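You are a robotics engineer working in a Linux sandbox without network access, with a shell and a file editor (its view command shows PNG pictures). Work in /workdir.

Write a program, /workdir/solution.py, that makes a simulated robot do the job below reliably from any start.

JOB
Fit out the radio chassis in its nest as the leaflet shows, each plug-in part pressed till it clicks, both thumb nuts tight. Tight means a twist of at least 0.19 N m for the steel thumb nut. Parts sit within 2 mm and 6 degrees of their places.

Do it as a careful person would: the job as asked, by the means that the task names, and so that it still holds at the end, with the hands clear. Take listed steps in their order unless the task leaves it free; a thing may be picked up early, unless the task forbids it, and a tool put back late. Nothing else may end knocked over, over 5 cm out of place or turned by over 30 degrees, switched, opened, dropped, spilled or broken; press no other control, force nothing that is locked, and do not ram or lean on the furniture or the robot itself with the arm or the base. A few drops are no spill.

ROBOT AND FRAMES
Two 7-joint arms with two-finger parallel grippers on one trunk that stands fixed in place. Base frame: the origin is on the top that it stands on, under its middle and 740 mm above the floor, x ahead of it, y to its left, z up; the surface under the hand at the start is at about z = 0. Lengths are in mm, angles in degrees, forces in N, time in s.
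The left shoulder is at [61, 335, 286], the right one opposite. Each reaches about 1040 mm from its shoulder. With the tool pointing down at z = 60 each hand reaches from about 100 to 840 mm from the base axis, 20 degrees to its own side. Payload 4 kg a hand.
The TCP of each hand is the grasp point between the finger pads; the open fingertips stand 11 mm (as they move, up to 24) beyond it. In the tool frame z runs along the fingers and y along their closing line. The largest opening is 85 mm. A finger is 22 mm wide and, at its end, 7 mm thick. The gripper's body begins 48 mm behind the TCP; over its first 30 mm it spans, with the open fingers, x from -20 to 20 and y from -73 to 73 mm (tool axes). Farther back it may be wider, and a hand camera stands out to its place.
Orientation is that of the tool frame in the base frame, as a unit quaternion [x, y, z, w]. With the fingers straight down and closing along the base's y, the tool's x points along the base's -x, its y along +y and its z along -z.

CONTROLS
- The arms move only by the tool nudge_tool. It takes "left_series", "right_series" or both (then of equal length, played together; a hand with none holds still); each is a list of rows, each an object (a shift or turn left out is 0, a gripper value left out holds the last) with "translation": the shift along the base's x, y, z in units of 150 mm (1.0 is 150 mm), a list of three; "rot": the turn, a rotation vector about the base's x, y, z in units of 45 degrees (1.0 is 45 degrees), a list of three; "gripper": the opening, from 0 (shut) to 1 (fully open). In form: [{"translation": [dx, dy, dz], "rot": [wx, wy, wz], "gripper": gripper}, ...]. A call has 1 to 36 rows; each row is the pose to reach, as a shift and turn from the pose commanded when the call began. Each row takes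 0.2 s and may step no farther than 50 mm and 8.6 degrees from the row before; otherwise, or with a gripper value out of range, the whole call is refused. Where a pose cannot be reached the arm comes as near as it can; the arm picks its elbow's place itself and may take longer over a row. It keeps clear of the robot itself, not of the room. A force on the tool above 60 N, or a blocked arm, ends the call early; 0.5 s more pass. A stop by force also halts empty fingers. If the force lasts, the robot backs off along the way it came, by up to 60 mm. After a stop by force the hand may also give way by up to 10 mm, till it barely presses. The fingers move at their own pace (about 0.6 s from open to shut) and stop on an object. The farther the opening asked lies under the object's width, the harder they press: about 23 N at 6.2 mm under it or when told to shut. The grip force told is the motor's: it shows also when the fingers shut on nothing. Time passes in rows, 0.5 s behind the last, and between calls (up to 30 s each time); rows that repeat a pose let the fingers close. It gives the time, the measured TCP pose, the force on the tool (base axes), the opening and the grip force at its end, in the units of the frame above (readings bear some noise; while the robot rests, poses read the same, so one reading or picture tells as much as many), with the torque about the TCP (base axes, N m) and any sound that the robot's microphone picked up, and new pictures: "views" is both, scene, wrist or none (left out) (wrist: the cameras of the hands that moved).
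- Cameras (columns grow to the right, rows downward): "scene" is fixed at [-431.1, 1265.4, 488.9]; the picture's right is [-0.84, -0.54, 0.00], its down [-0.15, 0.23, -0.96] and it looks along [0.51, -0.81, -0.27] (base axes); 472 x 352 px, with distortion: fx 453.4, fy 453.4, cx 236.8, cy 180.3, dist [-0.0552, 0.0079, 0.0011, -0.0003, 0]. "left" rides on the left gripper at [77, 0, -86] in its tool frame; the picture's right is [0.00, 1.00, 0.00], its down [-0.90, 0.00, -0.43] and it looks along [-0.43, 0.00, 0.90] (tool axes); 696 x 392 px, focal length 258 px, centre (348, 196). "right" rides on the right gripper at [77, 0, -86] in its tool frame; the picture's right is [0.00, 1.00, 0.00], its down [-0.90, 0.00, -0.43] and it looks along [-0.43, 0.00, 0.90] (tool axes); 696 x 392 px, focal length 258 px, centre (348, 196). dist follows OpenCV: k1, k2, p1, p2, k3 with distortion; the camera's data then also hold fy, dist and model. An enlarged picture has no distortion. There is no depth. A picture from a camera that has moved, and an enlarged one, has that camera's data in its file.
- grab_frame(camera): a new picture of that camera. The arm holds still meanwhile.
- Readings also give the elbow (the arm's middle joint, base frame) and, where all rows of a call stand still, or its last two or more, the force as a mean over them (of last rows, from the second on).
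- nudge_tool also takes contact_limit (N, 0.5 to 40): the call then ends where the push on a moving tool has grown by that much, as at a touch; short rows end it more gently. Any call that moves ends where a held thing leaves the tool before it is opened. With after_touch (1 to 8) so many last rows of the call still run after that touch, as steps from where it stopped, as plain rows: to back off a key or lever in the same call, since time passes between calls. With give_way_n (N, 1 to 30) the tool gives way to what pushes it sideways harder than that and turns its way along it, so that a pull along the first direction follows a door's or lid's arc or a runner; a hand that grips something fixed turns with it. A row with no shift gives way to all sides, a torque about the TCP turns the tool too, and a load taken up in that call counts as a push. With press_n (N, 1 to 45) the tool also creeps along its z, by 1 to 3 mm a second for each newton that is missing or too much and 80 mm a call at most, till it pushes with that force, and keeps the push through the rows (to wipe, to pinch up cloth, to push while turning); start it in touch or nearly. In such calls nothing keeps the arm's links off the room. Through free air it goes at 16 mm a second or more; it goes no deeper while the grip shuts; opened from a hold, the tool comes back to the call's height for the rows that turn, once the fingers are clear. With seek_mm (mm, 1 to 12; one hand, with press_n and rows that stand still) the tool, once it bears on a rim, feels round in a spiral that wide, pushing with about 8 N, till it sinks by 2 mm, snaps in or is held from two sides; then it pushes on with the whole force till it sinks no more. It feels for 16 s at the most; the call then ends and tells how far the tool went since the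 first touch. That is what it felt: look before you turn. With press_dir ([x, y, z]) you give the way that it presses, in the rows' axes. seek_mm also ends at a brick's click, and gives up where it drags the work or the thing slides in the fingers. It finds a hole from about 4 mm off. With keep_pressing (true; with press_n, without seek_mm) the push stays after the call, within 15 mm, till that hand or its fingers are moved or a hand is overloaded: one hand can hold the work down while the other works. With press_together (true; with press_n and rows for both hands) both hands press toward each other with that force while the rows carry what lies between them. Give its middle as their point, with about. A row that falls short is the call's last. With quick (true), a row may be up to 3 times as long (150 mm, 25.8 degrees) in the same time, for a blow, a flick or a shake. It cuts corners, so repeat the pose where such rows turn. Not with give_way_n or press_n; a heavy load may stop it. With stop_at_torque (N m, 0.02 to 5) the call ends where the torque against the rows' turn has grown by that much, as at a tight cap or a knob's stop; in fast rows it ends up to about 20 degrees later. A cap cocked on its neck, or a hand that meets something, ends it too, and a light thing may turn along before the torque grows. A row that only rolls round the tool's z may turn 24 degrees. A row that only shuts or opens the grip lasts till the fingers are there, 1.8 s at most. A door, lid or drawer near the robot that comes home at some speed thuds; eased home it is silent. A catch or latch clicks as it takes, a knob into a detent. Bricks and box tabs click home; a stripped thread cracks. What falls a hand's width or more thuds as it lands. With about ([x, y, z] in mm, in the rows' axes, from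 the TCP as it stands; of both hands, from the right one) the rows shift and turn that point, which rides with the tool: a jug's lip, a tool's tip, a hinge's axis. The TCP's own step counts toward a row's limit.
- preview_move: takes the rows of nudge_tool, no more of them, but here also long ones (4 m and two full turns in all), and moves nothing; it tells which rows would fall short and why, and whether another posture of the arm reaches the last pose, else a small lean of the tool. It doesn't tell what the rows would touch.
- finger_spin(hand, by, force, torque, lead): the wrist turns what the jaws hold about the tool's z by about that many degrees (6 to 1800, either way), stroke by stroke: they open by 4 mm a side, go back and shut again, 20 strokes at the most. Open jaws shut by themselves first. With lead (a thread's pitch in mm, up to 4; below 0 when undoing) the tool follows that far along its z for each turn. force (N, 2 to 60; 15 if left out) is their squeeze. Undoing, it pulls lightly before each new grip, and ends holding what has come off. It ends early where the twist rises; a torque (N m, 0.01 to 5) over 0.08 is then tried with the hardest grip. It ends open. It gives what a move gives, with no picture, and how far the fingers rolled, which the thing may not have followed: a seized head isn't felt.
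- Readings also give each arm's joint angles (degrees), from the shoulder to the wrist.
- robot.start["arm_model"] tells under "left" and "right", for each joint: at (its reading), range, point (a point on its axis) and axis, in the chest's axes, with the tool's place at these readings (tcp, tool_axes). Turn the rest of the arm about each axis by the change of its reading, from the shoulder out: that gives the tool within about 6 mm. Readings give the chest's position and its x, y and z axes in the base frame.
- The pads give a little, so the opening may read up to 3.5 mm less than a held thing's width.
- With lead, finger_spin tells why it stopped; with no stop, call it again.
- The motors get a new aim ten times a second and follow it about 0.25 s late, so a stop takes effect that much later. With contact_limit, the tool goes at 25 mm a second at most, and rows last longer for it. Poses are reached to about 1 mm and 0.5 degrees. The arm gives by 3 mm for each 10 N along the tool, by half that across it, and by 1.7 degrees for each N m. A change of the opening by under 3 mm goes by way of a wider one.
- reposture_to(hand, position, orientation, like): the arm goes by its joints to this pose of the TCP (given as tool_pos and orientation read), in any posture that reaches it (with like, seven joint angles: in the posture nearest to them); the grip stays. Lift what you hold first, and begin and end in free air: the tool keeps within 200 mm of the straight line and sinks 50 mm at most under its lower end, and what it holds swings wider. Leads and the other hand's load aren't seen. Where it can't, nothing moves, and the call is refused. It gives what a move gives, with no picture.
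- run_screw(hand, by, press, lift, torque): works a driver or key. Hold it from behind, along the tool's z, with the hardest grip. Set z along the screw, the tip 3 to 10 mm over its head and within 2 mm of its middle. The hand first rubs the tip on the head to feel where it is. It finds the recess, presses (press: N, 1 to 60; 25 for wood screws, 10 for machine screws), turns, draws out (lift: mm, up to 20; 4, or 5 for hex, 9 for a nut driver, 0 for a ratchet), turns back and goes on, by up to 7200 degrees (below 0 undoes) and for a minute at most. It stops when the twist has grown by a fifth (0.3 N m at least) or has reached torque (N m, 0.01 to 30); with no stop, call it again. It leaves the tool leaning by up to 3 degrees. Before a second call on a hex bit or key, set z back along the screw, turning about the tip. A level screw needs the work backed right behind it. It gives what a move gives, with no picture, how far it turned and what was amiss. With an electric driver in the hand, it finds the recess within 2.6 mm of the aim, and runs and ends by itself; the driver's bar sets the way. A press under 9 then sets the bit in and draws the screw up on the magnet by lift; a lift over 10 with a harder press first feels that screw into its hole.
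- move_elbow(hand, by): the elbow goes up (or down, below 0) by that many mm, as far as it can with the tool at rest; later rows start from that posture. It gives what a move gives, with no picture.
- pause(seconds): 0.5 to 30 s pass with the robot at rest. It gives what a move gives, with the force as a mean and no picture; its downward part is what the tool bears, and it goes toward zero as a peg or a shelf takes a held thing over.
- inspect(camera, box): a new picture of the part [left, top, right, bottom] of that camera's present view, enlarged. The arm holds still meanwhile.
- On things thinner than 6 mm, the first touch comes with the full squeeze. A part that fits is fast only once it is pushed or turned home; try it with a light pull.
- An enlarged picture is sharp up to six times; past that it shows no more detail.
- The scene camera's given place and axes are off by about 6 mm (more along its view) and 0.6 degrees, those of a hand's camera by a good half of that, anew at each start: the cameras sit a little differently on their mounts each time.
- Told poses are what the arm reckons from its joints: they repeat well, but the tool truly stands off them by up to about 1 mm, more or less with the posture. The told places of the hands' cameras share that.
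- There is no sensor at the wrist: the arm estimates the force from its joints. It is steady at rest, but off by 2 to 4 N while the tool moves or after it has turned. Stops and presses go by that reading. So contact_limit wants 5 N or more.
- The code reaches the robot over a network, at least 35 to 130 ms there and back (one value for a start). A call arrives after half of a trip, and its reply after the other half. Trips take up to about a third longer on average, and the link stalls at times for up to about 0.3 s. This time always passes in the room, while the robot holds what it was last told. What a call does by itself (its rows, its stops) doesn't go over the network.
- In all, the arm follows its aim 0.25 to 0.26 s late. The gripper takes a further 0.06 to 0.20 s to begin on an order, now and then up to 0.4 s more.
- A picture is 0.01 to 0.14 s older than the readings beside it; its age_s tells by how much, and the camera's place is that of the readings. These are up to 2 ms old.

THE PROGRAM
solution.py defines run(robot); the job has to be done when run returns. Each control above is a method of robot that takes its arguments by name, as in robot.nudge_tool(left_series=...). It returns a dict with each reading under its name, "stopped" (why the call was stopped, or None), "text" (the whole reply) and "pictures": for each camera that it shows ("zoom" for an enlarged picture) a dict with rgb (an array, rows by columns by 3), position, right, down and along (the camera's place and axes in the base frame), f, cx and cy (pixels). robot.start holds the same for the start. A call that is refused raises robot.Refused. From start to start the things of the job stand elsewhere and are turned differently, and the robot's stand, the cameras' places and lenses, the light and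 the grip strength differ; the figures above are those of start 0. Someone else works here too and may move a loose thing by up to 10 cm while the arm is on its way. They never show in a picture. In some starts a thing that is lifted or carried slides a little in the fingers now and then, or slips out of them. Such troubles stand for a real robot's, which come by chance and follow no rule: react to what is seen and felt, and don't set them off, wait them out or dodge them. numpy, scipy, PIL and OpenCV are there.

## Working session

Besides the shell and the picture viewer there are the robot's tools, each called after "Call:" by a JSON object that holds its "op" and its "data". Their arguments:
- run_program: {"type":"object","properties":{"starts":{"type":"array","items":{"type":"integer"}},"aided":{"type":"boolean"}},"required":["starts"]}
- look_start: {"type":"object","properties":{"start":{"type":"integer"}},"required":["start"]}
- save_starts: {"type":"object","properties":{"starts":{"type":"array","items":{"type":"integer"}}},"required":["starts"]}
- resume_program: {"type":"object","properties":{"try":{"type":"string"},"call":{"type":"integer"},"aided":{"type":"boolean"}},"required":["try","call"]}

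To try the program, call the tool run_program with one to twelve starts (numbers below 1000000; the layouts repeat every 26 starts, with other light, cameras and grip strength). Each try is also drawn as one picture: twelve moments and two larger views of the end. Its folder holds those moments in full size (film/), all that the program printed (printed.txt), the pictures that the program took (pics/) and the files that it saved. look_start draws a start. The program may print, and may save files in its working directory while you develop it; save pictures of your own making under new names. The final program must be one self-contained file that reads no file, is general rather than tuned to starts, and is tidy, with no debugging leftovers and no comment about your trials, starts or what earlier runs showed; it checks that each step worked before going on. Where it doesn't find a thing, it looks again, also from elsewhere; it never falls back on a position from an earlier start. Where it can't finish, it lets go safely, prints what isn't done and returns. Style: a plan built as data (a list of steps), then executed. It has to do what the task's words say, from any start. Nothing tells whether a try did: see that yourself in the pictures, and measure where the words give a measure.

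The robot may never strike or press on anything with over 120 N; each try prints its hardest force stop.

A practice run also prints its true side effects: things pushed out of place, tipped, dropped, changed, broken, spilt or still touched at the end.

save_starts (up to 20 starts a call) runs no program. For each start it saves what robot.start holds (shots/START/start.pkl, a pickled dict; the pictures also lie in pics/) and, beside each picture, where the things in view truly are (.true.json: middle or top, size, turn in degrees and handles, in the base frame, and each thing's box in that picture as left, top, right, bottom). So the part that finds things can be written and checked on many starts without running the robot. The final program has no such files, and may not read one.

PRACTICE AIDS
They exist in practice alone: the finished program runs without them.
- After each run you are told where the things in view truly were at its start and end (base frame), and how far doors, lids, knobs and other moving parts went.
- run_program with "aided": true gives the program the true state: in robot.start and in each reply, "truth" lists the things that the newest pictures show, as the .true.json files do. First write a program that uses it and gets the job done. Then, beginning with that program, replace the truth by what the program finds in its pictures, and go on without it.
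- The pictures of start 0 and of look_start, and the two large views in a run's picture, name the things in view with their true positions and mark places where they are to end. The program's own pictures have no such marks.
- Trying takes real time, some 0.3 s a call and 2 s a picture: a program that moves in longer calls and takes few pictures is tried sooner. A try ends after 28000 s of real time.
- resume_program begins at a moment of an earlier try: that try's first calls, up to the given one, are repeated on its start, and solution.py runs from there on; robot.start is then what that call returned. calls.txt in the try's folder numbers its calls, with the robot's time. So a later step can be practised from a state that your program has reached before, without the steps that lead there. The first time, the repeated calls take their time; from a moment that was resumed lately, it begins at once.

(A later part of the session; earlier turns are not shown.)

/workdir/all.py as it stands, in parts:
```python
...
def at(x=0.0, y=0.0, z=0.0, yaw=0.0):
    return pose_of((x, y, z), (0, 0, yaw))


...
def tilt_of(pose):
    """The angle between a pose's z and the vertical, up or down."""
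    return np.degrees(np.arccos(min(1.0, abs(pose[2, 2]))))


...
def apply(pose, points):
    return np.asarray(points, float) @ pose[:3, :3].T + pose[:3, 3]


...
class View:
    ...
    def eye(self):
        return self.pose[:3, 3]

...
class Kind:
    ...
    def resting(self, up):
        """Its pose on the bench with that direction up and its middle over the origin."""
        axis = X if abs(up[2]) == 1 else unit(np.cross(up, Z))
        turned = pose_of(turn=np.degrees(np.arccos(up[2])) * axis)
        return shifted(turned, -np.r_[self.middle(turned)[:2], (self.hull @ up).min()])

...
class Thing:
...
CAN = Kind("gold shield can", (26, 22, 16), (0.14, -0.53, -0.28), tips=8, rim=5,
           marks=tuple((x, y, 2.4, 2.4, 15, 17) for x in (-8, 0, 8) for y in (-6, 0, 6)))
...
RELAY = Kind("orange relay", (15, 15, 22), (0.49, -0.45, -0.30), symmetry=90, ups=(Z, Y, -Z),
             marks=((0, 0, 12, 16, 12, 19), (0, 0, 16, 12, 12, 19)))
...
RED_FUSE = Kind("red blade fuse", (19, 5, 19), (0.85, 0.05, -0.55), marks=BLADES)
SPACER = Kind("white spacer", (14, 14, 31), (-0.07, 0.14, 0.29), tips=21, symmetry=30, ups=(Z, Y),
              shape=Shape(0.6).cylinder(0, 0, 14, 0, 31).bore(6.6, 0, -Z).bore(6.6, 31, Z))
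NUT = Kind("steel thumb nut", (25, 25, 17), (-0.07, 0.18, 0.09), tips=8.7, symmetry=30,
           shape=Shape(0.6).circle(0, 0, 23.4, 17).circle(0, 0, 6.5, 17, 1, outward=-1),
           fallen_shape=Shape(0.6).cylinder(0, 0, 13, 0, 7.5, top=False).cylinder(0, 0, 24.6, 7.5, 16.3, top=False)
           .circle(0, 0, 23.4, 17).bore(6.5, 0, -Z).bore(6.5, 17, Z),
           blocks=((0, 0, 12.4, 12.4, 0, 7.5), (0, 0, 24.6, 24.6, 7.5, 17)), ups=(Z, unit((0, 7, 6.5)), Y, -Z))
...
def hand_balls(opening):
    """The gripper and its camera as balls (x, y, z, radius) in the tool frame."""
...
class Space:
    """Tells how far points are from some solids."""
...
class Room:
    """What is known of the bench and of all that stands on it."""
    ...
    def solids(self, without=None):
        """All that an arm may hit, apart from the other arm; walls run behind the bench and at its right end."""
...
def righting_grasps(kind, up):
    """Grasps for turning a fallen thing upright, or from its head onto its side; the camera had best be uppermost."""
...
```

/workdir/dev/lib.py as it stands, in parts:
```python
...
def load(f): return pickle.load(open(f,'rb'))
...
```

```bash
cd /workdir; cat src/i_cell.py
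```

```text
# ---------------------------------------------------------------- both arms in the room: moving and looking

SURVEY_HEIGHT = 340.0
POSSIBLE, LIKELY, SURE = 0.3, 0.42, 0.6     # scores for how well a thing shows in a picture


class Cell:
    """The robot in its room: brings the arms about safely and keeps track of where things are."""

    def __init__(self, robot):
        self.arms = {side: Arm(robot, side) for side in SHOULDER}
        self.shunned = []           # the stations that have led to trouble
        self.disturbed = set()      # the kinds of which a thing may have fallen over
        self.mistaken = []          # the kinds and places that a closer look has ruled out
        self.last_place = None      # where a thing was last lost
        views = [self.start_view(name, picture) for name, picture in robot.start["pictures"].items()]
        bench = true_up(views, BENCH, find_bench(views))
        self.room = Room(bench, true_up(views, LEAFLET, find_leaflet(views, bench)))
        grid = [(x, y, 0) for x in range(-380, 381, 20) for y in range(-580, 581, 20)]
        cells = apply(bench, grid)
        near = np.min([np.linalg.norm((cells - shoulder)[:, :2], axis=1) for shoulder in SHOULDER.values()], 0) < 850
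        self.cells = cells[near & (Space(self.room.uprights()).distance(cells + 10 * Z) > 0)]
        self.seen_bare = np.zeros(len(self.cells), bool)
        self.outlooks = [(side, pose, self.covered_from(pose)) for side, pose in self.outlook_poses()
                         if joints_for(side, pose) is not None]
        self.wide_views = []

    def start_view(self, name, picture):
        view = View(picture)
        if name in self.arms:
            self.arms[name].hide_fingers(view)
        self.hide_robot(view, name)
        bench = bench_tint(view)
        if name in self.arms:
            self.arms[name].bench = bench
        return view.compare(bench)

    def hide_robot(self, view, camera):
        for side, arm in self.arms.items():
            for solid in ball_solids(arm.balls()[:ARM_BALLS if side == camera else None]):
                view.hide(solid.points(), 8)
        for solid in TRUNK:
            view.hide(np.maximum(solid.points(), [-np.inf, -np.inf, 0]), 5)

    def other(self, arm):
        return next(other for other in self.arms.values() if other is not arm)

    # moving

    def travel(self, station):
        """Brings an arm to the first pose of a station; if the robot refuses, by a way with more room."""
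        arm = self.arms[station.side]
        for berth, margin in ((50, 15), (200, 30)):
            try:
                self.follow(arm, self.clear_way(arm, station, berth, margin)[:-1])
                arm.swing(station.poses[0], station.joints[0])
                return arm
            except Blocked as trouble:
                note("travel trouble", berth, trouble)  # dev
                if arm.stopped or berth > 50:
                    raise

    @contextlib.contextmanager
    def working_at(self, station):
        """Travels to a station, and shuns it from then on if the arm is blocked on the way or there."""
        try:
            yield self.travel(station)
        except Blocked:
            self.shunned.append(station)
            raise

    def clear_way(self, arm, station, berth, margin):
        """Postures that lead to a station, after the other arm has made that much room."""
        other, hand, solids = self.other(arm), arm.carrying(), self.room.solids(without=arm.load)
        way = route(arm.side, arm.joints, station.joints[0], hand, Space(solids), margin)
        if way is not None:
            track = np.vstack([sweep(a, b)[::2] for a, b in zip([arm.joints, *way], way)] + [station.joints])
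            self.give_way(other, body_balls(arm.side, track, hand).reshape(-1, 4), berth)
            way = route(arm.side, arm.joints, station.joints[0], hand, Space(solids + ball_solids(other.balls(), 10)), margin)
        if way is None:
            raise Blocked("there is no free way for the arm")
        return way

    @staticmethod
    def follow(arm, way):
        for joints in way:
            arm.swing(links(arm.side, joints)[2][0], joints)

    def give_way(self, arm, needed, berth):
        """Takes an idle arm to a posture that far or more from some balls, unless it is there already."""
        hand = arm.carrying()

        def room_left(joints):
            balls = body_balls(arm.side, joints, hand)[0]
            return (cdist(balls[:, :3], needed[:, :3]) - balls[:, 3:] - needed[:, 3]).min()

        def worth(joints):
            tool = links(arm.side, joints)[2][0, :3, 3]
            aside = min(500, np.linalg.norm((tool - self.room.bench[:3, 3])[:2])) + 0.3 * tool[2]
            return min(berth + 40, room_left(joints)) + 0.1 * aside - 0.1 * np.abs(joints - arm.joints).max()

        now = room_left(arm.joints)
        if now > berth:
            return
        space = Space(self.room.solids() + ball_solids(self.other(arm).balls(), 10))
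        places = [joints for joints in waypoints(arm.side, {np.clip(arm.joints[6], -100, 100)})
                  if space.clearance(body_balls(arm.side, joints, hand)).min() > 15 and room_left(joints) > now + 8]
        for joints in sorted(places, key=worth, reverse=True)[:4]:
            way = route(arm.side, arm.joints, joints, hand, space)
            if way is not None:
                return self.follow(arm, way)

    # looking

    def look(self, arm, points=None, without=None):
        """A view in which the robot, the leaflet and the known things but one are marked as of no use."""
        view = arm.picture(points)
        self.hide_robot(view, arm.side)
        view.compare(arm.bench)
        if points is None and arm.pose[2, 3] > 250:
            self.wide_views.append(copy.deepcopy(view))
            self.room.bench = true_up(self.wide_views, BENCH, self.room.bench)
            self.room.leaflet = true_up(self.wide_views, LEAFLET, self.room.leaflet)
        view.hide(apply(self.room.leaflet, np.vstack([LEAFLET_SHEET, LEAFLET_SHEET[:2] * [1, -1, 0]])), 4)
        for thing in self.room.things:
            if thing is not without:
                self.hide_thing(view, thing)
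        if without and not without.fitted:
            view.hidden[view.cover(apply(without.pose, without.kind.outer()), 3) > 0] = 0
            arm.hide_fingers(view)
        return view

    @staticmethod
    def hide_thing(view, thing):
        for block in thing.kind.blocks + (((0, 0, 166, 136, 0, 9),) if thing.kind is BOARD else ()):
            view.hide(block_solid(thing.pose, *block).points(), 3)

    @staticmethod
    def outlook_poses():
        for side, azimuth, reach, roll in itertools.product(SHOULDER, range(-120, 121, 20), (260, 380, 500, 610), (0, 80, -80, 160, -160)):
            yield side, upright_tool(side, *apply(at(*SHOULDER[side][:2], SURVEY_HEIGHT, azimuth), reach * X), roll)

    def covered_from(self, pose):
        """Which cells of the bench the camera would show well from a tool pose."""
        camera = pose @ CAMERA
        local = apply(inverse(camera), self.cells)
        pixels = PICTURE / 2 + FOCAL_LENGTH * local[:, :2] / np.maximum(local[:, 2:], 1)
        covered = ((pixels > 25) & (pixels < [670, 220])).all(1) & steep(camera[:3, 3], self.cells)
        covered[covered] = Space(self.room.uprights()).in_sight(camera[:3, 3], self.cells[covered] + 20 * Z)
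        return covered

    def missing(self, kinds):
        """Those of a list of kinds, which may repeat, that are not among the known things."""
        known = [thing.kind for thing in self.room.things]
        return [kind for kind in dict.fromkeys(kinds) if known.count(kind) < kinds.count(kind)]

    def loose(self, kind=None):
        return [thing for thing in self.room.things if not thing.fitted and kind in (None, thing.kind)]

    def lose(self, thing):
        """Forgets where a thing is."""
        self.room.things.remove(thing)
        self.disturbed.add(thing.kind)
        self.last_place = thing.pose[:3, 3]

    def ups_of(self, kind):
        return kind.ups if kind in self.disturbed else (Z,)

    def locate(self, kind):
        """The loose things of a kind, looked for and examined as far as needed; if one is missing, all is looked over anew."""
        anew = False
        for _ in range(8):
            if not self.survey([part for part in PARTS if part is kind], self.last_place) and not anew:
                anew, self.mistaken = True, []
                self.room.things = [thing for thing in self.room.things if thing.fitted]
                self.survey(PARTS)
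            if all([self.examine(thing) for thing in self.loose(kind) if thing.certainty < SURE]):
                break
        if not self.loose(kind):
            raise Failure(f"the {kind.name} is nowhere to be seen")
        return self.loose(kind)

    def survey(self, kinds, around=None, spread=150.0):
        """Looks over the bench, first round a place if one is given; tells whether things of all these kinds are then known."""
        interest = np.ones(len(self.cells))
        if around is not None:
            interest = 0.01 + np.exp(-0.5 * (np.linalg.norm((self.cells - around)[:, :2], axis=1) / spread) ** 2)
        outlooks = list(self.outlooks)
        for _ in range(14):
            if not self.missing(kinds):
                break
            station, covered = self.best_outlook(outlooks, interest)
            try:
                arm = self.travel(station)
            except Trouble:
                continue
            arm.rest()
            interest *= np.where(self.scan(arm), 0.01, np.where(covered, 0.4, 1))
        return not self.missing(kinds)

    def best_outlook(self, outlooks, interest):
        """Takes the most telling outlook that can be reached off the list."""
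        def worth(outlook):
            side, pose, covered = outlook
            return interest[covered].sum() / (1 + np.abs(joints_for(side, pose) - self.arms[side].joints).max() / 400)

        space = Space(self.room.solids())
        outlooks.sort(key=worth)
        while outlooks:
            side, pose, covered = outlooks.pop()
            station = station_for(side, [pose], hand_balls(self.arms[side].opening), space)
            if station and station.cost < 8:
                return station, covered
        raise Trouble("there is no place left to look from")

    def sought(self):
        """The kinds that an unknown patch may be: at first the chassis, then those that are not all fitted."""
        fitted = [thing.kind for thing in self.room.things if thing.fitted]
        return [kind for kind in dict.fromkeys(PARTS) if fitted.count(kind) < PARTS.count(kind)] if fitted else self.missing([CHASSIS])

    def scan(self, arm):
        """Looks closely at each unknown patch in view; gives the cells that are then accounted for."""
        view = self.look(arm)
        within, unclear = bench_layer(view, self.room.bench), np.zeros_like(view.hidden)
        while (blob := next(iter(blobs(view, within & (unclear == 0))), None)) is not None:
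            pixels = np.argwhere(blob)[:, ::-1]
            whole = ((pixels > 3) & (pixels < PICTURE - 4)).all()
            thing = None
            if whole and steep(view.eye, view.on_plane(pixels.mean(0), 0), 50) and any(could_be(view, kind, pixels) for kind in self.sought()):
                thing = self.identify(arm, view, blob)
            if thing and self.admit(thing):
                self.hide_thing(view, thing)
            else:
                unclear |= cv2.dilate(blob.astype(np.uint8), np.ones((3, 3)))
        pixels = view.project(self.cells)
        plain = cv2.erode((within & view.bare & (view.hidden == 0)).astype(np.uint8), np.ones((9, 9)))
        bare = view.shows(pixels) & (view.read(plain, pixels) > 0)
        self.seen_bare |= bare
        note("scan", [kind.name[:8] for kind in self.missing(PARTS)])  # dev
        return (Space(self.room.solids()[3:]).distance(self.cells + 5 * Z) < 0) | bare & steep(view.eye, self.cells)

    def identify(self, arm, view, blob):
        """The thing that a patch shows in an enlarged picture, or None."""
        pixels = np.argwhere(blob)[:, ::-1]
        room = 14 * view.scale(view.on_plane(pixels.mean(0), 0))
        close = self.look(arm, view.on_plane(corners(pixels.min(0) - room, pixels.max(0) + room), 0))
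        layer = view.read(cv2.dilate(blob.astype(np.uint8), np.ones((5, 5))), view.project(close.on_plane(close.pixels(), 0))) > 0
        results = [(*recognise(close, kind, layer, up), kind) for kind in self.sought() for up in self.ups_of(kind)]
        results = [(score * shown(close, kind, pose) ** 3, pose, kind) for score, pose, kind in results if score and not any(
            kind is other and np.linalg.norm(kind.middle(pose) - place) < 15 for other, place in self.mistaken)]
        score, pose, kind = best_of(results + [(0.0, None, None)])
        note("identify", view.on_plane(pixels.mean(0), 10), [(k.name[:8], round(s, 2)) for s, _, k in sorted(results, key=lambda r: -r[0])[:4] if s > 0.02])  # dev
        keep("blob", (close, layer, [(s, p, k.name) for s, p, k in results]))  # dev
        if kind in self.disturbed:
            return Thing(kind, pose, min(score, 0.9 * SURE)) if score > POSSIBLE else None
        return Thing(kind, pose, score) if score > LIKELY else None

    def admit(self, thing):
        """Adds a thing to the room; if there would be too many of its kind, it has to outdo the least certain one."""
        if not self.missing([CHASSIS, *PARTS]).count(thing.kind):
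            rival = min(self.loose(thing.kind), key=lambda other: other.certainty)
            if rival.certainty >= thing.certainty:
                return False
            self.room.things.remove(rival)
        self.room.things.append(thing)
        return True

    def views_round(self, arm, thing, height):
        """Close views of a thing from four sides, as far as the arm gets there, with the tool at about that height."""
        views, space, sight = [], Space(self.room.solids()), Space(self.room.uprights())
        middle, steps = thing.kind.middle(thing.pose), np.linspace(-0.35, 0.35, 5) * height
        shifts = sorted(itertools.product(steps, steps, (height, height + 50)), key=np.linalg.norm)
        leans = [pose_of(turn=lean * at(yaw=yaw)[:3, 0]) for lean in (15, 30) for yaw in range(0, 360, 45)]
        options = [(np.eye(4), shift) for shift in shifts] + [(lean, shift) for lean in leans for shift in shifts[:3]]
        for roll in sorted((-135, -45, 45, 135), reverse=bool(arm.joints[6] > 0)):
            poses = (at(*middle) @ lean @ shifted(upright_tool(arm.side, *middle * [1, 1, 0] + shift, roll) @ at(-10), -middle)
                     for lean, shift in options)
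            stations = (station_for(arm.side, [pose], hand_balls(85), space) for pose in poses
                        if sight.in_sight((pose @ CAMERA)[:3, 3], middle[None]).all())
            station = next((station for station in stations if station and station.cost < 10), None)
            if station:
                with contextlib.suppress(Trouble):
                    self.travel(station).grip(85)
                    views.append(self.look(arm, apply(thing.pose, thing.kind.outer(8)), without=thing))
        return views

    def examine(self, thing):
        """Makes sure of what a thing is and which way up it lies; forgets it if it is something else."""
        kind, middle, views = thing.kind, thing.kind.middle(thing.pose), []
        if len(kind.ups) > 1:
            for arm in sorted(self.arms.values(), key=lambda arm: abs(gap(thing.pose, at(*SHOULDER[arm.side]))[0] - 500)):
                views += self.views_round(arm, thing, 75) if len(views) < 3 else []
        quality, pose = study(views, kind, middle, self.ups_of(kind)) if views else (1.0, thing.pose)
        note("examine", kind.name, len(views), "views", quality, pose is not None and (kind.up_at(pose), kind.middle(pose)), "was", kind.up_at(thing.pose), middle)  # dev
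        keep("study", (views, kind.name, thing.pose, pose))  # dev
        if quality < 0.4:
            self.room.things.remove(thing)
            self.mistaken.append((kind, middle))
            return False
        thing.pose, thing.certainty = pose, 1.0
        return True

    def calibrate(self, arm, chassis):
        """Finds how the camera sits on the hand, and the chassis's exact place, from views of it from all round."""
        views = self.views_round(arm, chassis, 170)
        if len(views) < 3:
            raise Trouble("the chassis cannot be seen from enough sides")

        def fit_from(start):
            def place(x, view):
                return view.pose @ inverse(view.told @ pose_of(start + x[3:6], x[6:9])) @ chassis.pose @ at(x[0], x[1], 0, x[2])

            x, quality = fit(views, CHASSIS.shape, place, (10, 10, 3, 4, 4, 6, 0.5, 0.5, 0.5), (16, 12, 8, 8, 6, 4, 3, 2, 1.5, 1, 0.6, 0.4))
            note("calibrate", start, x, quality)  # dev
            return quality, pose_of(start + x[3:6], x[6:9]), chassis.pose @ at(x[0], x[1], 0, x[2])

        quality, mount, pose = best_of(fit_from(z * Z) for z in (0, -6, 6))
        if quality < 0.65:
            raise Trouble("the chassis does not show clearly")
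        for view in views:
            view.pose = view.told @ mount
        arm.mount, self.wide_views = mount, []
        chassis.pose = arm.chassis = max((pose, pose @ at(yaw=180)), key=lambda pose: redness(views, apply(pose, RED_PIN)))
        note("chassis", chassis.pose[:3, 3], yaw_of(chassis.pose), [redness(views, apply(p, RED_PIN)) for p in (pose, pose @ at(yaw=180))])  # dev
```

```bash
cd /workdir; cat src/j_job.py; cat dev/b4.py; cat dev/blind.py
```

```text
# ---------------------------------------------------------------- the job

NUDGES = [(0, 0), (0, 0), (1.3, 0), (-1.3, 0), (0, 1), (0, -1)]     # where to try if a part does not go in
NUT_RISE = 6.6          # a nut rests this far over its seat before it is turned
NUT_GRIP_RISE = 3.0     # fingers that turn it stay this much higher than on a seated nut, clear of the bridge


class Job(Cell):
    """Carries out the steps of the plan."""

    def __init__(self, robot):
        super().__init__(robot)
        self.chassis = None
        self.board_place = None     # where the board has come to lie, in the chassis's frame
        self.nut_height = None      # how far the nut that is being turned stands over its seat

    def persist(self, action, tries):
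        """Repeats an action till it gives a result; after a trouble the hands are freed first."""
        reason = "it takes too many moves"
        for _ in range(tries):
            try:
                if result := action():
                    return result
            except Trouble as trouble:
                note("TROUBLE", trouble)  # dev
                reason = str(trouble)
                self.free_hands()
        raise Failure(reason)

    def prepare(self):
        """Finds the chassis, trues up both cameras on it, and looks for the parts."""
        self.room.things.clear()
        if not self.survey([CHASSIS], self.room.bench[:3, 3], 100):
            raise Trouble("the chassis is nowhere to be seen")
        self.chassis = self.room.things[0]
        self.chassis.fitted = True
        for arm in sorted(self.arms.values(), key=lambda arm: gap(arm.pose, self.chassis.pose)[0]):
            self.calibrate(arm, self.chassis)
        self.survey(PARTS)
        keep("room", (self.room.bench, self.room.leaflet, [(t.kind.name, t.pose) for t in self.room.things], self.cells, self.seen_bare))  # dev
        return True

    def do(self, step):
        """Brings a part into its place, and then makes sure that it holds there."""
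        insert, secure = {"lay": (self.lay, self.check_laid), "plug": (self.plug, self.press_home),
                          "screw": (self.start_nut, self.tighten)}[step.action]
        arm, thing, tool = self.persist(lambda: self.bring(step, insert), 14)
        self.persist(lambda: secure(arm, thing, tool), 6)

    def bring(self, step, insert):
        """Moves a part once; if that is into its place, gives the arm, the part and the tool's pose there."""
        goal = self.chassis.pose @ at(*step.place)
        transfer = cheapest(self.planner(thing).plan(goal, step.action == "screw", self.free_spots(thing))
                            for thing in self.locate(step.kind))
        if transfer is IMPOSSIBLE:
            for thing in self.loose(step.kind):
                self.lose(thing)
            raise Trouble(f"the {step.kind.name} is out of reach")
        note("STEP", step.title, transfer.take.side, "pitch", round(tilt_of(transfer.take.poses[0])), round(tilt_of(transfer.leave.poses[0])), "cost", round(transfer.cost), "final", transfer.final, transfer.thing.pose[:3, 3], step.kind.up_at(transfer.thing.pose))  # dev
        with self.working_at(transfer.take) as arm:
            self.take(arm, transfer)
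        with self.working_at(transfer.leave):
            if not transfer.final:
                return self.set_down(arm, transfer.goal)
            insert(arm, inverse(self.chassis.pose) @ transfer.goal)
        return arm, transfer.thing, transfer.thing.pose @ inverse(arm.held)

    def planner(self, thing):
        return Planner(self.room, thing, self.shunned, {side: arm.joints for side, arm in self.arms.items()})

    def free_spots(self, thing):
        """Places on the bench with room for a thing and the fingers, spread out, those near the chassis first."""
        needed = np.hypot(*thing.kind.size[:2]) / 2 + 25
        taken = self.cells[~self.seen_bare & (np.linalg.norm(self.cells - thing.pose[:3, 3], axis=1) > needed - 15)]
        free = ((cdist(self.cells, taken).min(1, initial=np.inf) > needed - 5) & on_bench(self.room.bench, self.cells, needed + 20)
                & (Space(self.room.solids(without=thing)[1:]).distance(self.cells + 5 * Z) > needed))
        spots = []
        for cell in sorted(self.cells[free], key=lambda cell: np.linalg.norm(cell - self.chassis.pose[:3, 3])):
            if all(np.linalg.norm(cell - spot) > 70 for spot in spots):
                spots.append(cell)
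        return spots[:20]

    # taking and putting down

    def take(self, arm, transfer):
        """Grips a thing where a close look shows it, and lifts it."""
        thing, kind, grasp = transfer.thing, transfer.thing.kind, transfer.grasp
        thing.pose = transfer.start
        arm.grip(grasp.width + 12)
        view = self.look(arm, apply(thing.pose, kind.outer(10)), without=thing)
        score, pose = find_again(view, kind, thing.pose)
        note("hover", kind.name, score, filled(view, kind, pose), (pose - thing.pose)[:3, 3], gap(pose, thing.pose)[1])  # dev
        keep("hover", (view, kind.name, thing.pose, pose))  # dev
        if score < POSSIBLE:
            self.abandon(transfer, "is no longer where it was")
        moved, thing.pose, tool = max(gap(pose, thing.pose)), pose, pose @ grasp.pose
        if moved > 8:
            thing.certainty = min(score, SURE)
            raise Trouble(f"the {kind.name} has been moved")
        arm.move(shifted(tool, 22 * Z))
        if arm.feel(tool, 7, 3):
            self.abandon(transfer, "leaves no room for the fingers")
        arm.grip(0)
        if abs(arm.opening - grasp.width) > 2.5:
            arm.grip(max(arm.opening + 6, grasp.width + 12))
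            self.abandon(transfer, "was not between the fingers")
        miss = inverse(arm.pose) @ tool
        arm.load, arm.held = thing, pose_of(miss[:3, 3] * [1, 0, 1], turn_of(miss) * Y) @ inverse(grasp.pose)
        arm.least_opening = max(0.5 * arm.opening, arm.opening - 4)
        if tilt_of(tool) > 12:
            arm.rise(22)
        arm.shift(shifted(arm.commanded, (transfer.take.poses[3] - transfer.take.poses[2])[:3, 3] - (arm.commanded - tool)[2, 3] * Z), 25)

    def abandon(self, transfer, reason):
        self.shunned.append(transfer.take)
        self.lose(transfer.thing)
        raise Trouble(f"the {transfer.thing.kind.name} {reason}")

    @staticmethod
    def let_go(arm, pose, fitted):
        """Opens the fingers, bearing down a little so that they do not lift the thing, and draws them off."""
        thing, arm.load = arm.load, None
        thing.pose, thing.fitted = pose, fitted
        arm.shift(shifted(arm.commanded, (arm.pose[2, 3] - arm.commanded[2, 3] - 1.0 * fitted) * Z), 25, arm.opening + 6)
        arm.rise(max(35, CARRY_HEIGHT - pose[2, 3]))

    def set_down(self, arm, goal):
        """Stands the load on the bench."""
        thing, tool = arm.load, goal @ inverse(arm.held)
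        arm.move(shifted(tool, 38 * Z))
        if not arm.feel(shifted(tool, 9 * Z), 6, 4):
            arm.feel(shifted(tool, -5 * Z), 6, 1.5)
        height = (arm.pose @ arm.held)[2, 3] - goal[2, 3]
        note("set down", height)  # dev
        if height > 9:
            raise Blocked("something is in the way on the bench")
        if not is_upright(thing.pose) or height > 1.5:
            self.disturbed.add(thing.kind)
            thing.certainty = LIKELY
        self.let_go(arm, goal, False)

    def free_hands(self):
        """Raises the hands; a load goes back to where it was taken from, or to a free spot."""
        for arm in sorted(self.arms.values(), key=lambda arm: arm.load is not None):
            for _ in range(6):
                with contextlib.suppress(Trouble):
                    arm.rest()
                    if arm.dropped:
                        thing, arm.load = arm.load, None
                        thing.pose = arm.pose @ arm.held
                        self.lose(thing)
                    arm.rise(max(3, 135 - arm.pose[2, 3]))
                    if arm.load:
                        self.put_back(arm)
                    break

    def put_back(self, arm):
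        thing, grasp = arm.load, Grasp(inverse(arm.held), arm.opening, arm.load.kind.up_at(arm.load.pose))
        planner = self.planner(thing)
        rests = [at(*spot[:2], 0, yaw) @ thing.kind.resting(grasp.up) for spot in self.free_spots(thing)[:8] for yaw in range(0, 360, 45)]
        leaves = [(rest, planner.leaving(arm.side, rest, grasp)) for rest in [thing.pose, *rests]]
        transfer = cheapest(Transfer(leave.cost + 10 * (rest is not thing.pose), goal=rest, leave=leave) for rest, leave in leaves if leave)
        if transfer is IMPOSSIBLE:
            raise Trouble("there is no place to put the part down")
        with self.working_at(transfer.leave):
            self.set_down(arm, transfer.goal)

    # fitting

    @staticmethod
    def lower(arm, seat, tool, force, step, firm=True):
        """Goes down toward a tool pose till it meets that force; gives the load's height over its seat."""
        (arm.feel if firm else arm.push)(tool, force, step)
        return (arm.pose @ arm.held)[2, 3] - seat[2, 3]

    def plug(self, arm, place):
        """Presses the load into its socket, till it clicks or the fingers can press no harder."""
        kind = arm.load.kind
        arm.move(shifted(arm.chassis @ place @ inverse(arm.held), 35 * Z))
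        view = arm.picture(apply(arm.pose @ arm.held, kind.outer(25)))
        for thing in self.room.things:
            if thing.fitted and thing.kind not in (BOARD, CHASSIS):
                view.hide(apply(thing.pose, thing.kind.outer()), 1)
        view.hide(apply(arm.pose @ arm.held, kind.outer()), 1.5)
        board, quality = refine([view], BOARD.shape, arm.chassis @ self.board_place, (0.7, 0.7, 0.3, 0.1, 0.1, 0.2), (1.5, 1, 0.6, 0.4))
        note("board", (inverse(arm.chassis @ self.board_place) @ board)[:3, 3], quality)  # dev
        seat = board @ at(z=-BOARD_LEVEL) @ place
        for nudge in NUDGES:
            tool = seat @ at(*nudge) @ inverse(arm.held)
            arm.move(shifted(tool, (kind.rim + 2.5) * Z), 12)
            arm.sounds.clear()
            heights = []
            for force in (9, 14, 19, 23):
                heights.append(self.lower(arm, seat, shifted(tool, -9 * Z), force, 1, force < 10) - kind.rim)
                note("plug", nudge, force, round(heights[-1] + kind.rim, 1), (inverse(seat) @ arm.pose @ arm.held)[:2, 3], arm.sounds)  # dev
                if arm.clicked or force > 20 and heights[0] < -1.1 and heights[-1] < -2.5:
                    return self.let_go(arm, seat, True)
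                if force > 10 and heights[-1] > max(-2.0, heights[-2] - 0.7):
                    break
        raise Trouble(f"the {kind.name} does not go into its socket")

    @staticmethod
    def height_seen(arm, thing, guesses):
        """How far a part stands over its seat, by a close look."""
        view, shape = arm.picture(apply(thing.pose, thing.kind.outer(10))), thing.kind.shape.above(-1 if thing.kind is BRIDGE else thing.kind.rim + 3)
        quality, pose = best_of(refine([view], shape, shifted(thing.pose, z * Z), (0.3, 0.3, 2, 0.01, 0.01, 0.3), (2, 1.4, 1, 0.6, 0.4))[::-1]
                                for z in guesses)
        note("seated", thing.kind.name, pose[2, 3] - thing.pose[2, 3], quality, arm.sounds)  # dev
        keep("seated", (view, thing.kind.name, thing.pose))  # dev
        return pose[2, 3] - thing.pose[2, 3]

    def press_home(self, arm, thing, tool):
        """Unless a part has clicked and shows right down in its socket, presses on its top with the shut fingers."""
        if self.height_seen(arm, thing, (0, 4.5)) < 2 and arm.clicked:
            return True
        lowest = np.array([-10 * np.sign(round(tool[2, 0], 1)), 0, fingertip(0)])
        touch = shifted(tool, apply(thing.pose, thing.kind.size[2] * Z) - apply(tool, lowest))
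        arm.grip(0)
        arm.move(shifted(touch, 12 * Z))
        for force in (12, 18, 24, 32):
            arm.push(shifted(touch, -14 * Z), force, 1)
            height = arm.pose[2, 3] - touch[2, 3]
            note("PRESS", force, height, arm.sounds)  # dev
            if arm.clicked and height < 1.5:
                break
        arm.rise(60)
        if not arm.clicked or height > 1.5:
            raise Trouble(f"the {thing.kind.name} does not click into its socket")
        return True

    def thread_on(self, arm, place, rest, slack):
        """Lowers the load over the studs till it rests at about that height over its place; gives its seat."""
        seat = arm.chassis @ place
        above = STUD_TOP + 3 - seat[2, 3]
        arm.move(shifted(seat @ inverse(arm.held), (above + 5) * Z))
        for nudge in NUDGES:
            tool = seat @ at(*nudge) @ inverse(arm.held)
            arm.move(shifted(tool, above * Z), 12)
            for level, force, step in ((max(rest + 2, above - 10), 6, 1.5), (rest + 2, 7, 3), (rest - 5, 7, 1.5)):
                height = self.lower(arm, seat, shifted(tool, level * Z), force, step)
                if arm.stopped:
                    break
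            note("thread on", nudge, round(height, 1), (inverse(seat) @ arm.pose @ arm.held)[:2, 3])  # dev
            if height < rest + slack:
                return seat
        raise Trouble(f"the {arm.load.kind.name} does not go over the studs")

    def lay(self, arm, place):
        self.let_go(arm, self.thread_on(arm, place, 0, 4), True)

    def check_laid(self, arm, thing, tool):
        """Makes sure that a part lies right down, and notes exactly where the board lies."""
        if thing.kind is BOARD:
            view = arm.picture(apply(thing.pose, BOARD.outer(4)))
            pose, quality = refine([view], BOARD.shape, thing.pose, (1, 1, 3, 1, 1, 1), (2, 1.4, 1, 0.6, 0.4))
            place = inverse(arm.chassis) @ pose
            note("board seated", place[:3, 3], turn_of(place), quality)  # dev
            self.board_place, height = at(*place[:2, 3], BOARD_LEVEL, yaw_of(place)), place[2, 3] - BOARD_LEVEL
        else:
            height = self.height_seen(arm, thing, (0, 4.5))
        if height > 2.5:
            raise Trouble(f"the {thing.kind.name} does not lie right down")
        return True

    def start_nut(self, arm, place):
        arm.load.pose = self.thread_on(arm, place, NUT_RISE, 2.5)
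        arm.load.fitted, arm.load, self.nut_height = True, None, NUT_RISE

    def spin(self, arm, thing, tool, by, torque):
        """Turns a nut by up to that angle; tells whether it is then right down, and has held against that torque."""
        level = max(self.nut_height, NUT_GRIP_RISE)
        grip = shifted(swung(tool, tool[:3, 3], yaw_of(arm.pose) - yaw_of(tool)), level * Z)
        if arm.pose[2, 3] > grip[2, 3] + 15:
            arm.move(shifted(grip, 15 * Z))
        arm.feel(grip, 8, 2)
        lead = float(np.clip((level - NUT_GRIP_RISE) * 360 / by, 0.01, 1))
        reply = arm.call("finger_spin", hand=arm.side, by=by, force=15, torque=torque, lead=lead)
        arm.aim = arm.reading
        note("spun", arm.pose[:3, 3] - tool[:3, 3], [l for l in reply["text"].split("\n") if not l.startswith(("left", "right", "chest", "t:"))])  # dev
        if arm.opening < NUT.size[0] + 5:
            arm.grip(NUT.size[0] + 9)
        self.nut_height = np.clip(self.height_seen(arm, thing, (0, 3, 6)), 0, NUT_RISE)
        return "torque asked" in reply["text"] and self.nut_height < 1.5

    def tighten(self, arm, thing, tool):
        """Turns a nut down till the twist rises, then tries it with a twist well over what counts as tight."""
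        if not any(self.spin(arm, thing, tool, 720, 0.22) for _ in range(7)):
            raise Trouble("the thumb nut does not go down")
        if not any(self.spin(arm, thing, tool, 120, torque) for torque in (0.3, 0.26, 0.22)):
            raise Trouble("the thumb nut does not get tight")
        arm.rise(40)
        return True


def run(robot):
    """Works through the plan; if a step cannot be done, lets go safely and tells what is left."""
    job, left = None, list(PLAN)
    try:
        job = Job(robot)
        job.persist(job.prepare, 3)
        while left:
            job.do(left[0])
            left.pop(0)
    except (Trouble, Failure) as reason:
        print(f"Stopped: {reason}. Not done: " + "; ".join(step.title for step in left))
    if job:
        job.free_hands()
    if not left:
        print("All parts are fitted and both thumb nuts are tight.")
from lib import *
r=load(glob.glob('/workdir/runs/025_start106/*room.pkl')[0])[0];room=Room(r[0],r[1]);room.things=[Thing(KINDS[n],p) for n,p in r[2]]
for k in (GREY,TUNER,CAN,SINK,RED_FUSE,RELAY,NUT,SPACER):
  th=next(t for t in room.things if t.kind is k)
  for up in k.ups[1:]:
    th.pose=at(312,10,0,0)@k.resting(up);P=Planner(room,th,[],{s:np.zeros(7) for s in SHOULDER});out=[]
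    for g in righting_grasps(k,up):
        t=[P.taking(s,at(312,10,0,y)@k.resting(up),g) for s in SHOULDER for y in(0,90,180,270)];l=[P.leaving(s,at(312,10,0,y)@k.resting(g.up),g) for s in SHOULDER for y in (0,90,180,270)]
        out.append((round(g.price),min([round(x.cost) for x in t if x],default=None),min([round(x.cost) for x in l if x],default=None)))
    print(k.name[:10],up,' '.join(f'{a}/{b}/{c}' for a,b,c in out).replace('None','-'))
"""The mock with true sight, to test planning. blind.py ROOM... ; env FALL=1 lays parts down."""
import sys,os
exec(open('/workdir/dev/mock.py').read().split("if __name__=='__main__'")[0])
M=[None]
def survey(s,kinds,around=None,spread=0):
    for t in M[0].things:
        if not any(getattr(u,'real',None) is t for u in s.room.things) and (t.kind is CHASSIS or s.room.things):
            u=Thing(t.kind,t.pose.copy());u.real=t;s.room.things.append(u)
            if t.kind is CHASSIS: break
    s.room.bench,s.room.leaflet=M[0].B,M[0].L;s.seen_bare[:]=True
    return True
Cell.survey=survey;Cell.examine=lambda s,t:True
def calibrate(s,arm,ch): arm.chassis=ch.pose
Cell.calibrate=calibrate
class V:
    def hide(s,*a): pass
Cell.look=lambda *a,**k:V();Arm.picture=lambda *a:V()
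find_again=lambda v,k,p:(1,p);filled=lambda *a:1;refine=lambda v,s,p,*a:(p,1);keep=lambda *a:None
Job.height_seen=staticmethod(lambda arm,t,g:(t.real.pose-t.pose)[2,3])
def floor(s,th):
    p=(inverse(s.ch)@th.pose)[:3,3]
    for st in PLAN:
        if st.kind is th.kind and np.hypot(*(p-st.place)[:2])<1.2: return st.place[2]+(6.6 if st.kind is NUT else 0)
    return th.pose[2,3]-apply(th.pose,th.kind.hull)[:,2].min()
Mock.floor=floor
nudge=Mock.nudge_tool
def nudge_tool(s,**k):
    h='left' if 'left_series' in k else 'right';r=nudge(s,**k)
    if k[h+'_series'][0].get('gripper')==0:
        T=s.T[h];th=min(s.things[1:],key=lambda t:np.linalg.norm(apply(t.pose,np.r_[t.kind.blocks[-1][:2],np.mean(t.kind.blocks[-1][4:])])-apply(T,15*Z)))
        x,y,l,w,lo,hi=th.kind.blocks[-1];s.w[h]=w if th.kind.round else np.ptp(apply(inverse(T)@th.pose,corners((x-l/2,y-w/2,lo),(x+l/2,y+w/2,hi)))[:,1]);s.held[h]=th,inverse(T)@th.pose;r=s.reply()
    return r
Mock.nudge_tool=nudge_tool
for a in sys.argv[1:]:
    d=f'/tmp/blind_{a}';os.system(f'rm -rf {d}; mkdir -p {d}')
    r=pickle.load(open(glob.glob(f'/workdir/runs/{a}/*room.pkl')[0],'rb'));r=r if len(r)>2 else r[0];m=M[0]=Mock(int(a.split('start')[1])%26,r[2]);m.B,m.L=r[0],r[1]
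    if os.environ.get('FALL'):
        rng=np.random.default_rng(int(os.environ['FALL']))
        for t in m.things[1:]:
            if len(t.kind.ups)>1:
                up=t.kind.ups[rng.integers(1,len(t.kind.ups))];t.pose=at(*t.pose[:2,3],0,rng.uniform(0,360))@t.kind.resting(up)
    CAP=1e9;os.chdir(d);print('==',a);run(m);m.report()
```

```bash
cd /workdir/dev; cat lib.py | head -50; cat > b5.py <<'EOF'
from lib import *
r=load(glob.glob('/workdir/runs/025_start106/*room.pkl')[0])[0];room=Room(r[0],r[1]);room.things=[]
for k in (CAN,RED_FUSE,RELAY,NUT,SPACER):
  th=Thing(k,np.eye(4))
  for up in k.ups[1:]:
    sp=Space(room.solids())
    print(k.name,up)
    for g in righting_grasps(k,up):
        o=[]
        for rest,op in ((k.resting(up),12),(k.resting(g.up),6)):
            T=at(312,10,0,0)@rest@g.pose;h=hand_balls(g.width+op);c=apply(T,h[:,:3])[:,2]-h[:,3]
            o.append((round(tilt_of(T)),'cam up' if T[2,0]>0 else 'cam dn',round(c.min(),1),h[c.argmin()].round().tolist()))
        print('   ',round(g.price),o)
EOF
python3 b5.py | head -70
```

```text
import sys,pickle,glob,json,time,os
sys.path.insert(0,'/workdir/dev')
exec(compile(''.join(open(f).read() for f in sorted(glob.glob('/workdir/src/*.py'))),'/workdir/all.py','exec'))
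open('/workdir/all.py','w').write(''.join(open(f).read() for f in sorted(glob.glob('/workdir/src/*.py'))))
np.set_printoptions(precision=2,suppress=True,linewidth=170)
def load(f): return pickle.load(open(f,'rb'))
KINDS={s.kind.name:s.kind for s in PLAN}
def true_things(s):
    out=[]
    for c in('scene','left','right'):
        for t in json.load(open(f'/workdir/shots/{s}/pics/000_{c}.true.json'))['things']:
            if not any(u['name']==t['name'] and u['centre']==t['centre'] for u in out): out.append(t)
    return out
def draw(view,shape,pose,sc=2,im=None,col=(255,0,255)):
    if im is None: im=cv2.resize(view.rgb[:,:,::-1].astype(np.uint8),None,fx=sc,fy=sc,interpolation=cv2.INTER_CUBIC)
    rows,px,n=view.outline(shape,pose)
    for p in px[view.shows(px)]: cv2.circle(im,tuple(np.rint((p+.5)*sc-.5).astype(int)),1,col,-1)
    return im
def note(*a): pass
def keep(*a): pass
def fat(x):
    if isinstance(x,dict) and 'view' in x:
        v=View(dict(rgb=cv2.imdecode(x['jpg'],1),right=x['told'][:3,0],down=x['told'][:3,1],along=x['told'][:3,2],position=x['told'][:3,3],f=x['f'],cx=x['middle'][0]+.5,cy=x['middle'][1]+.5))
        v.pose=x['pose'];v.hidden=np.unpackbits(x['hidden'])[:v.hidden.size].reshape(v.hidden.shape)
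        if x['bench'] is not None: v.tints=tint_of(v.soft)-x['bench'];v.bare=is_bare(v.tints)
        return v
    if isinstance(x,dict) and 'bits' in x: return np.unpackbits(x['bits'])[:np.prod(x['shape'])].reshape(x['shape'])>0
    if isinstance(x,list): return [fat(y) for y in x]
    return x
def kept(f):
    d,t=load(f);return fat(d),t
KINDS['chassis']=CHASSIS
gold shield can [0. 1. 0.]
    7 [(27, 'cam up', np.float64(3.7), [-8.0, 22.0, 19.0, 4.0]), (63, 'cam dn', np.float64(-21.7), [79.0, 0.0, -105.0, 21.0])]
    19 [(27, 'cam dn', np.float64(3.7), [8.0, 22.0, 19.0, 4.0]), (63, 'cam up', np.float64(2.9), [-8.0, 20.0, 20.0, 4.0])]
    5 [(36, 'cam up', np.float64(3.6), [-8.0, 22.0, 19.0, 4.0]), (54, 'cam dn', np.float64(1.3), [79.0, 0.0, -105.0, 21.0])]
    17 [(36, 'cam dn', np.float64(3.6), [8.0, 22.0, 19.0, 4.0]), (54, 'cam up', np.float64(3.4), [-8.0, 20.0, 20.0, 4.0])]
    3 [(45, 'cam up', np.float64(4.0), [-8.0, 22.0, 19.0, 4.0]), (45, 'cam dn', np.float64(3.4), [8.0, 20.0, 20.0, 4.0])]
    15 [(45, 'cam dn', np.float64(4.0), [8.0, 22.0, 19.0, 4.0]), (45, 'cam up', np.float64(3.4), [-8.0, 20.0, 20.0, 4.0])]
    3 [(54, 'cam up', np.float64(4.1), [-8.0, 22.0, 19.0, 4.0]), (36, 'cam dn', np.float64(3.3), [8.0, 20.0, 20.0, 4.0])]
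    15 [(54, 'cam dn', np.float64(1.7), [79.0, 0.0, -105.0, 21.0]), (36, 'cam up', np.float64(3.3), [-8.0, 20.0, 20.0, 4.0])]
    5 [(63, 'cam up', np.float64(3.3), [-8.0, 22.0, 19.0, 4.0]), (27, 'cam dn', np.float64(3.3), [8.0, 20.0, 20.0, 4.0])]
    17 [(63, 'cam dn', np.float64(-21.6), [79.0, 0.0, -105.0, 21.0]), (27, 'cam up', np.float64(3.3), [-8.0, 20.0, 20.0, 4.0])]
gold shield can [1. 0. 0.]
    7 [(27, 'cam up', np.float64(3.7), [-8.0, 20.0, 19.0, 4.0]), (63, 'cam dn', np.float64(-21.4), [79.0, 0.0, -105.0, 21.0])]
    19 [(27, 'cam dn', np.float64(3.7), [8.0, 20.0, 19.0, 4.0]), (63, 'cam up', np.float64(3.1), [-8.0, 18.0, 20.0, 4.0])]
    5 [(36, 'cam up', np.float64(3.7), [-8.0, 20.0, 19.0, 4.0]), (54, 'cam dn', np.float64(1.4), [79.0, 0.0, -105.0, 21.0])]
    17 [(36, 'cam dn', np.float64(3.7), [8.0, 20.0, 19.0, 4.0]), (54, 'cam up', np.float64(3.3), [-8.0, 18.0, 20.0, 4.0])]
    3 [(45, 'cam up', np.float64(4.4), [-8.0, 20.0, 19.0, 4.0]), (45, 'cam dn', np.float64(3.3), [8.0, 18.0, 20.0, 4.0])]
    15 [(45, 'cam dn', np.float64(4.4), [8.0, 20.0, 19.0, 4.0]), (45, 'cam up', np.float64(3.3), [-8.0, 18.0, 20.0, 4.0])]
    3 [(54, 'cam up', np.float64(3.5), [-8.0, 20.0, 19.0, 4.0]), (36, 'cam dn', np.float64(3.2), [8.0, 18.0, 20.0, 4.0])]
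    15 [(54, 'cam dn', np.float64(1.3), [79.0, 0.0, -105.0, 21.0]), (36, 'cam up', np.float64(3.2), [-8.0, 18.0, 20.0, 4.0])]
    5 [(63, 'cam up', np.float64(3.0), [-8.0, 20.0, 19.0, 4.0]), (27, 'cam dn', np.float64(3.2), [8.0, 18.0, 20.0, 4.0])]
    17 [(63, 'cam dn', np.float64(-21.7), [79.0, 0.0, -105.0, 21.0]), (27, 'cam up', np.float64(3.2), [-8.0, 18.0, 20.0, 4.0])]
gold shield can [-0. -0. -1.]
    7 [(27, 'cam up', np.float64(3.8), [-8.0, 22.0, 19.0, 4.0]), (63, 'cam dn', np.float64(-21.6), [79.0, 0.0, -105.0, 21.0])]
    19 [(27, 'cam dn', np.float64(3.8), [8.0, 22.0, 19.0, 4.0]), (63, 'cam up', np.float64(3.0), [-8.0, 20.0, 20.0, 4.0])]
    5 [(36, 'cam up', np.float64(3.8), [-8.0, 22.0, 19.0, 4.0]), (54, 'cam dn', np.float64(1.7), [79.0, 0.0, -105.0, 21.0])]
    17 [(36, 'cam dn', np.float64(3.8), [8.0, 22.0, 19.0, 4.0]), (54, 'cam up', np.float64(3.8), [-8.0, 20.0, 20.0, 4.0])]
    3 [(45, 'cam up', np.float64(3.8), [-8.0, 22.0, 19.0, 4.0]), (45, 'cam dn', np.float64(3.6), [8.0, 20.0, 20.0, 4.0])]
    15 [(45, 'cam dn', np.float64(3.8), [8.0, 22.0, 19.0, 4.0]), (45, 'cam up', np.float64(3.6), [-8.0, 20.0, 20.0, 4.0])]
    3 [(54, 'cam up', np.float64(3.8), [-8.0, 22.0, 19.0, 4.0]), (36, 'cam dn', np.float64(3.1), [8.0, 20.0, 20.0, 4.0])]
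    15 [(54, 'cam dn', np.float64(1.3), [79.0, 0.0, -105.0, 21.0]), (36, 'cam up', np.float64(3.1), [-8.0, 20.0, 20.0, 4.0])]
    5 [(63, 'cam up', np.float64(3.2), [-8.0, 22.0, 19.0, 4.0]), (27, 'cam dn', np.float64(3.1), [8.0, 20.0, 20.0, 4.0])]
    17 [(63, 'cam dn', np.float64(-21.7), [79.0, 0.0, -105.0, 21.0]), (27, 'cam up', np.float64(3.1), [-8.0, 20.0, 20.0, 4.0])]
red blade fuse [0. 1. 0.]
    22 [(27, 'cam up', np.float64(3.3), [-8.0, 19.0, 20.0, 4.0]), (63, 'cam dn', np.float64(-21.3), [79.0, 0.0, -105.0, 21.0])]
    34 [(27, 'cam dn', np.float64(3.3), [8.0, 19.0, 20.0, 4.0]), (63, 'cam up', np.float64(3.1), [-8.0, 16.0, 20.0, 4.0])]
    23 [(36, 'cam up', np.float64(3.6), [-8.0, 19.0, 20.0, 4.0]), (54, 'cam dn', np.float64(2.0), [79.0, 0.0, -105.0, 21.0])]
    35 [(36, 'cam dn', np.float64(3.6), [8.0, 19.0, 20.0, 4.0]), (54, 'cam up', np.float64(3.8), [-8.0, 16.0, 20.0, 4.0])]
    10 [(45, 'cam up', np.float64(3.4), [-8.0, 19.0, 20.0, 4.0]), (45, 'cam dn', np.float64(3.0), [8.0, 16.0, 20.0, 4.0])]
    22 [(45, 'cam dn', np.float64(3.4), [8.0, 19.0, 20.0, 4.0]), (45, 'cam up', np.float64(3.0), [-8.0, 16.0, 20.0, 4.0])]
    9 [(54, 'cam up', np.float64(3.1), [-8.0, 19.0, 20.0, 4.0]), (36, 'cam dn', np.float64(3.4), [8.0, 16.0, 20.0, 4.0])]
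    21 [(54, 'cam dn', np.float64(1.1), [79.0, 0.0, -105.0, 21.0]), (36, 'cam up', np.float64(3.4), [-8.0, 16.0, 20.0, 4.0])]
    10 [(63, 'cam up', np.float64(2.9), [-8.0, 19.0, 20.0, 4.0]), (27, 'cam dn', np.float64(3.2), [8.0, 16.0, 20.0, 4.0])]
    22 [(63, 'cam dn', np.float64(-21.7), [79.0, 0.0, -105.0, 21.0]), (27, 'cam up', np.float64(3.2), [-8.0, 16.0, 20.0, 4.0])]
red blade fuse [1. 0. 0.]
    7 [(27, 'cam up', np.float64(2.5), [-8.0, 12.0, 20.0, 4.0]), (63, 'cam dn', np.float64(-21.6), [79.0, 0.0, -105.0, 21.0])]
    19 [(27, 'cam dn', np.float64(2.5), [8.0, 12.0, 20.0, 4.0]), (63, 'cam up', np.float64(2.6), [-8.0, 9.0, 20.0, 4.0])]
    5 [(36, 'cam up', np.float64(2.8), [-8.0, 12.0, 20.0, 4.0]), (54, 'cam dn', np.float64(1.7), [79.0, 0.0, -105.0, 21.0])]
    17 [(36, 'cam dn', np.float64(2.8), [8.0, 12.0, 20.0, 4.0]), (54, 'cam up', np.float64(3.3), [-8.0, 9.0, 20.0, 4.0])]
    3 [(45, 'cam up', np.float64(2.8), [-8.0, 12.0, 20.0, 4.0]), (45, 'cam dn', np.float64(2.7), [8.0, 9.0, 20.0, 4.0])]
    15 [(45, 'cam dn', np.float64(2.8), [8.0, 12.0, 20.0, 4.0]), (45, 'cam up', np.float64(2.7), [-8.0, 9.0, 20.0, 4.0])]
    3 [(54, 'cam up', np.float64(3.3), [-8.0, 12.0, 20.0, 4.0]), (36, 'cam dn', np.float64(2.8), [8.0, 9.0, 20.0, 4.0])]
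    15 [(54, 'cam dn', np.float64(1.7), [79.0, 0.0, -105.0, 21.0]), (36, 'cam up', np.float64(2.8), [-8.0, 9.0, 20.0, 4.0])]
    5 [(63, 'cam up', np.float64(2.6), [-8.0, 12.0, 20.0, 4.0]), (27, 'cam dn', np.float64(2.5), [8.0, 9.0, 20.0, 4.0])]
    17 [(63, 'cam dn', np.float64(-21.6), [79.0, 0.0, -105.0, 21.0]), (27, 'cam up', np.float64(2.5), [-8.0, 9.0, 20.0, 4.0])]
red blade fuse [-0. -0. -1.]
    12 [(27, 'cam up', np.float64(3.6), [-8.0, 19.0, 20.0, 4.0]), (63, 'cam dn', np.float64(-21.7), [79.0, 0.0, -105.0, 21.0])]
    24 [(27, 'cam dn', np.float64(3.6), [8.0, 19.0, 20.0, 4.0]), (63, 'cam up', np.float64(2.7), [-8.0, 16.0, 20.0, 4.0])]
    11 [(36, 'cam up', np.float64(3.7), [-8.0, 19.0, 20.0, 4.0]), (54, 'cam dn', np.float64(1.1), [79.0, 0.0, -105.0, 21.0])]
    23 [(36, 'cam dn', np.float64(3.7), [8.0, 19.0, 20.0, 4.0]), (54, 'cam up', np.float64(2.9), [-8.0, 16.0, 20.0, 4.0])]
    10 [(45, 'cam up', np.float64(3.3), [-8.0, 19.0, 20.0, 4.0]), (45, 'cam dn', np.float64(3.1), [8.0, 16.0, 20.0, 4.0])]
    22 [(45, 'cam dn', np.float64(3.3), [8.0, 19.0, 20.0, 4.0]), (45, 'cam up', np.float64(3.1), [-8.0, 16.0, 20.0, 4.0])]
    21 [(54, 'cam up', np.float64(4.0), [-8.0, 19.0, 20.0, 4.0]), (36, 'cam dn', np.float64(3.3), [8.0, 16.0, 20.0, 4.0])]
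    33 [(54, 'cam dn', np.float64(2.0), [79.0, 0.0, -105.0, 21.0]), (36, 'cam up', np.float64(3.3), [-8.0, 16.0, 20.0, 4.0])]
    20 [(63, 'cam up', np.float64(3.3), [-8.0, 19.0, 20.0, 4.0]), (27, 'cam dn', np.float64(3.0), [8.0, 16.0, 20.0, 4.0])]
    32 [(63, 'cam dn', np.float64(-21.3), [79.0, 0.0, -105.0, 21.0]), (27, 'cam up', np.float64(3.0), [-8.0, 16.0, 20.0, 4.0])]
orange relay [0. 1. 0.]
    7 [(27, 'cam up', np.float64(3.2), [-8.0, 17.0, 20.0, 4.0]), (63, 'cam dn', np.float64(-21.2), [79.0, 0.0, -105.0, 21.0])]
    19 [(27, 'cam dn', np.float64(3.2), [8.0, 17.0, 20.0, 4.0]), (63, 'cam up', np.float64(3.1), [-8.0, 14.0, 20.0, 4.0])]
    5 [(36, 'cam up', np.float64(3.2), [-8.0, 17.0, 20.0, 4.0]), (54, 'cam dn', np.float64(2.2), [79.0, 0.0, -105.0, 21.0])]
```

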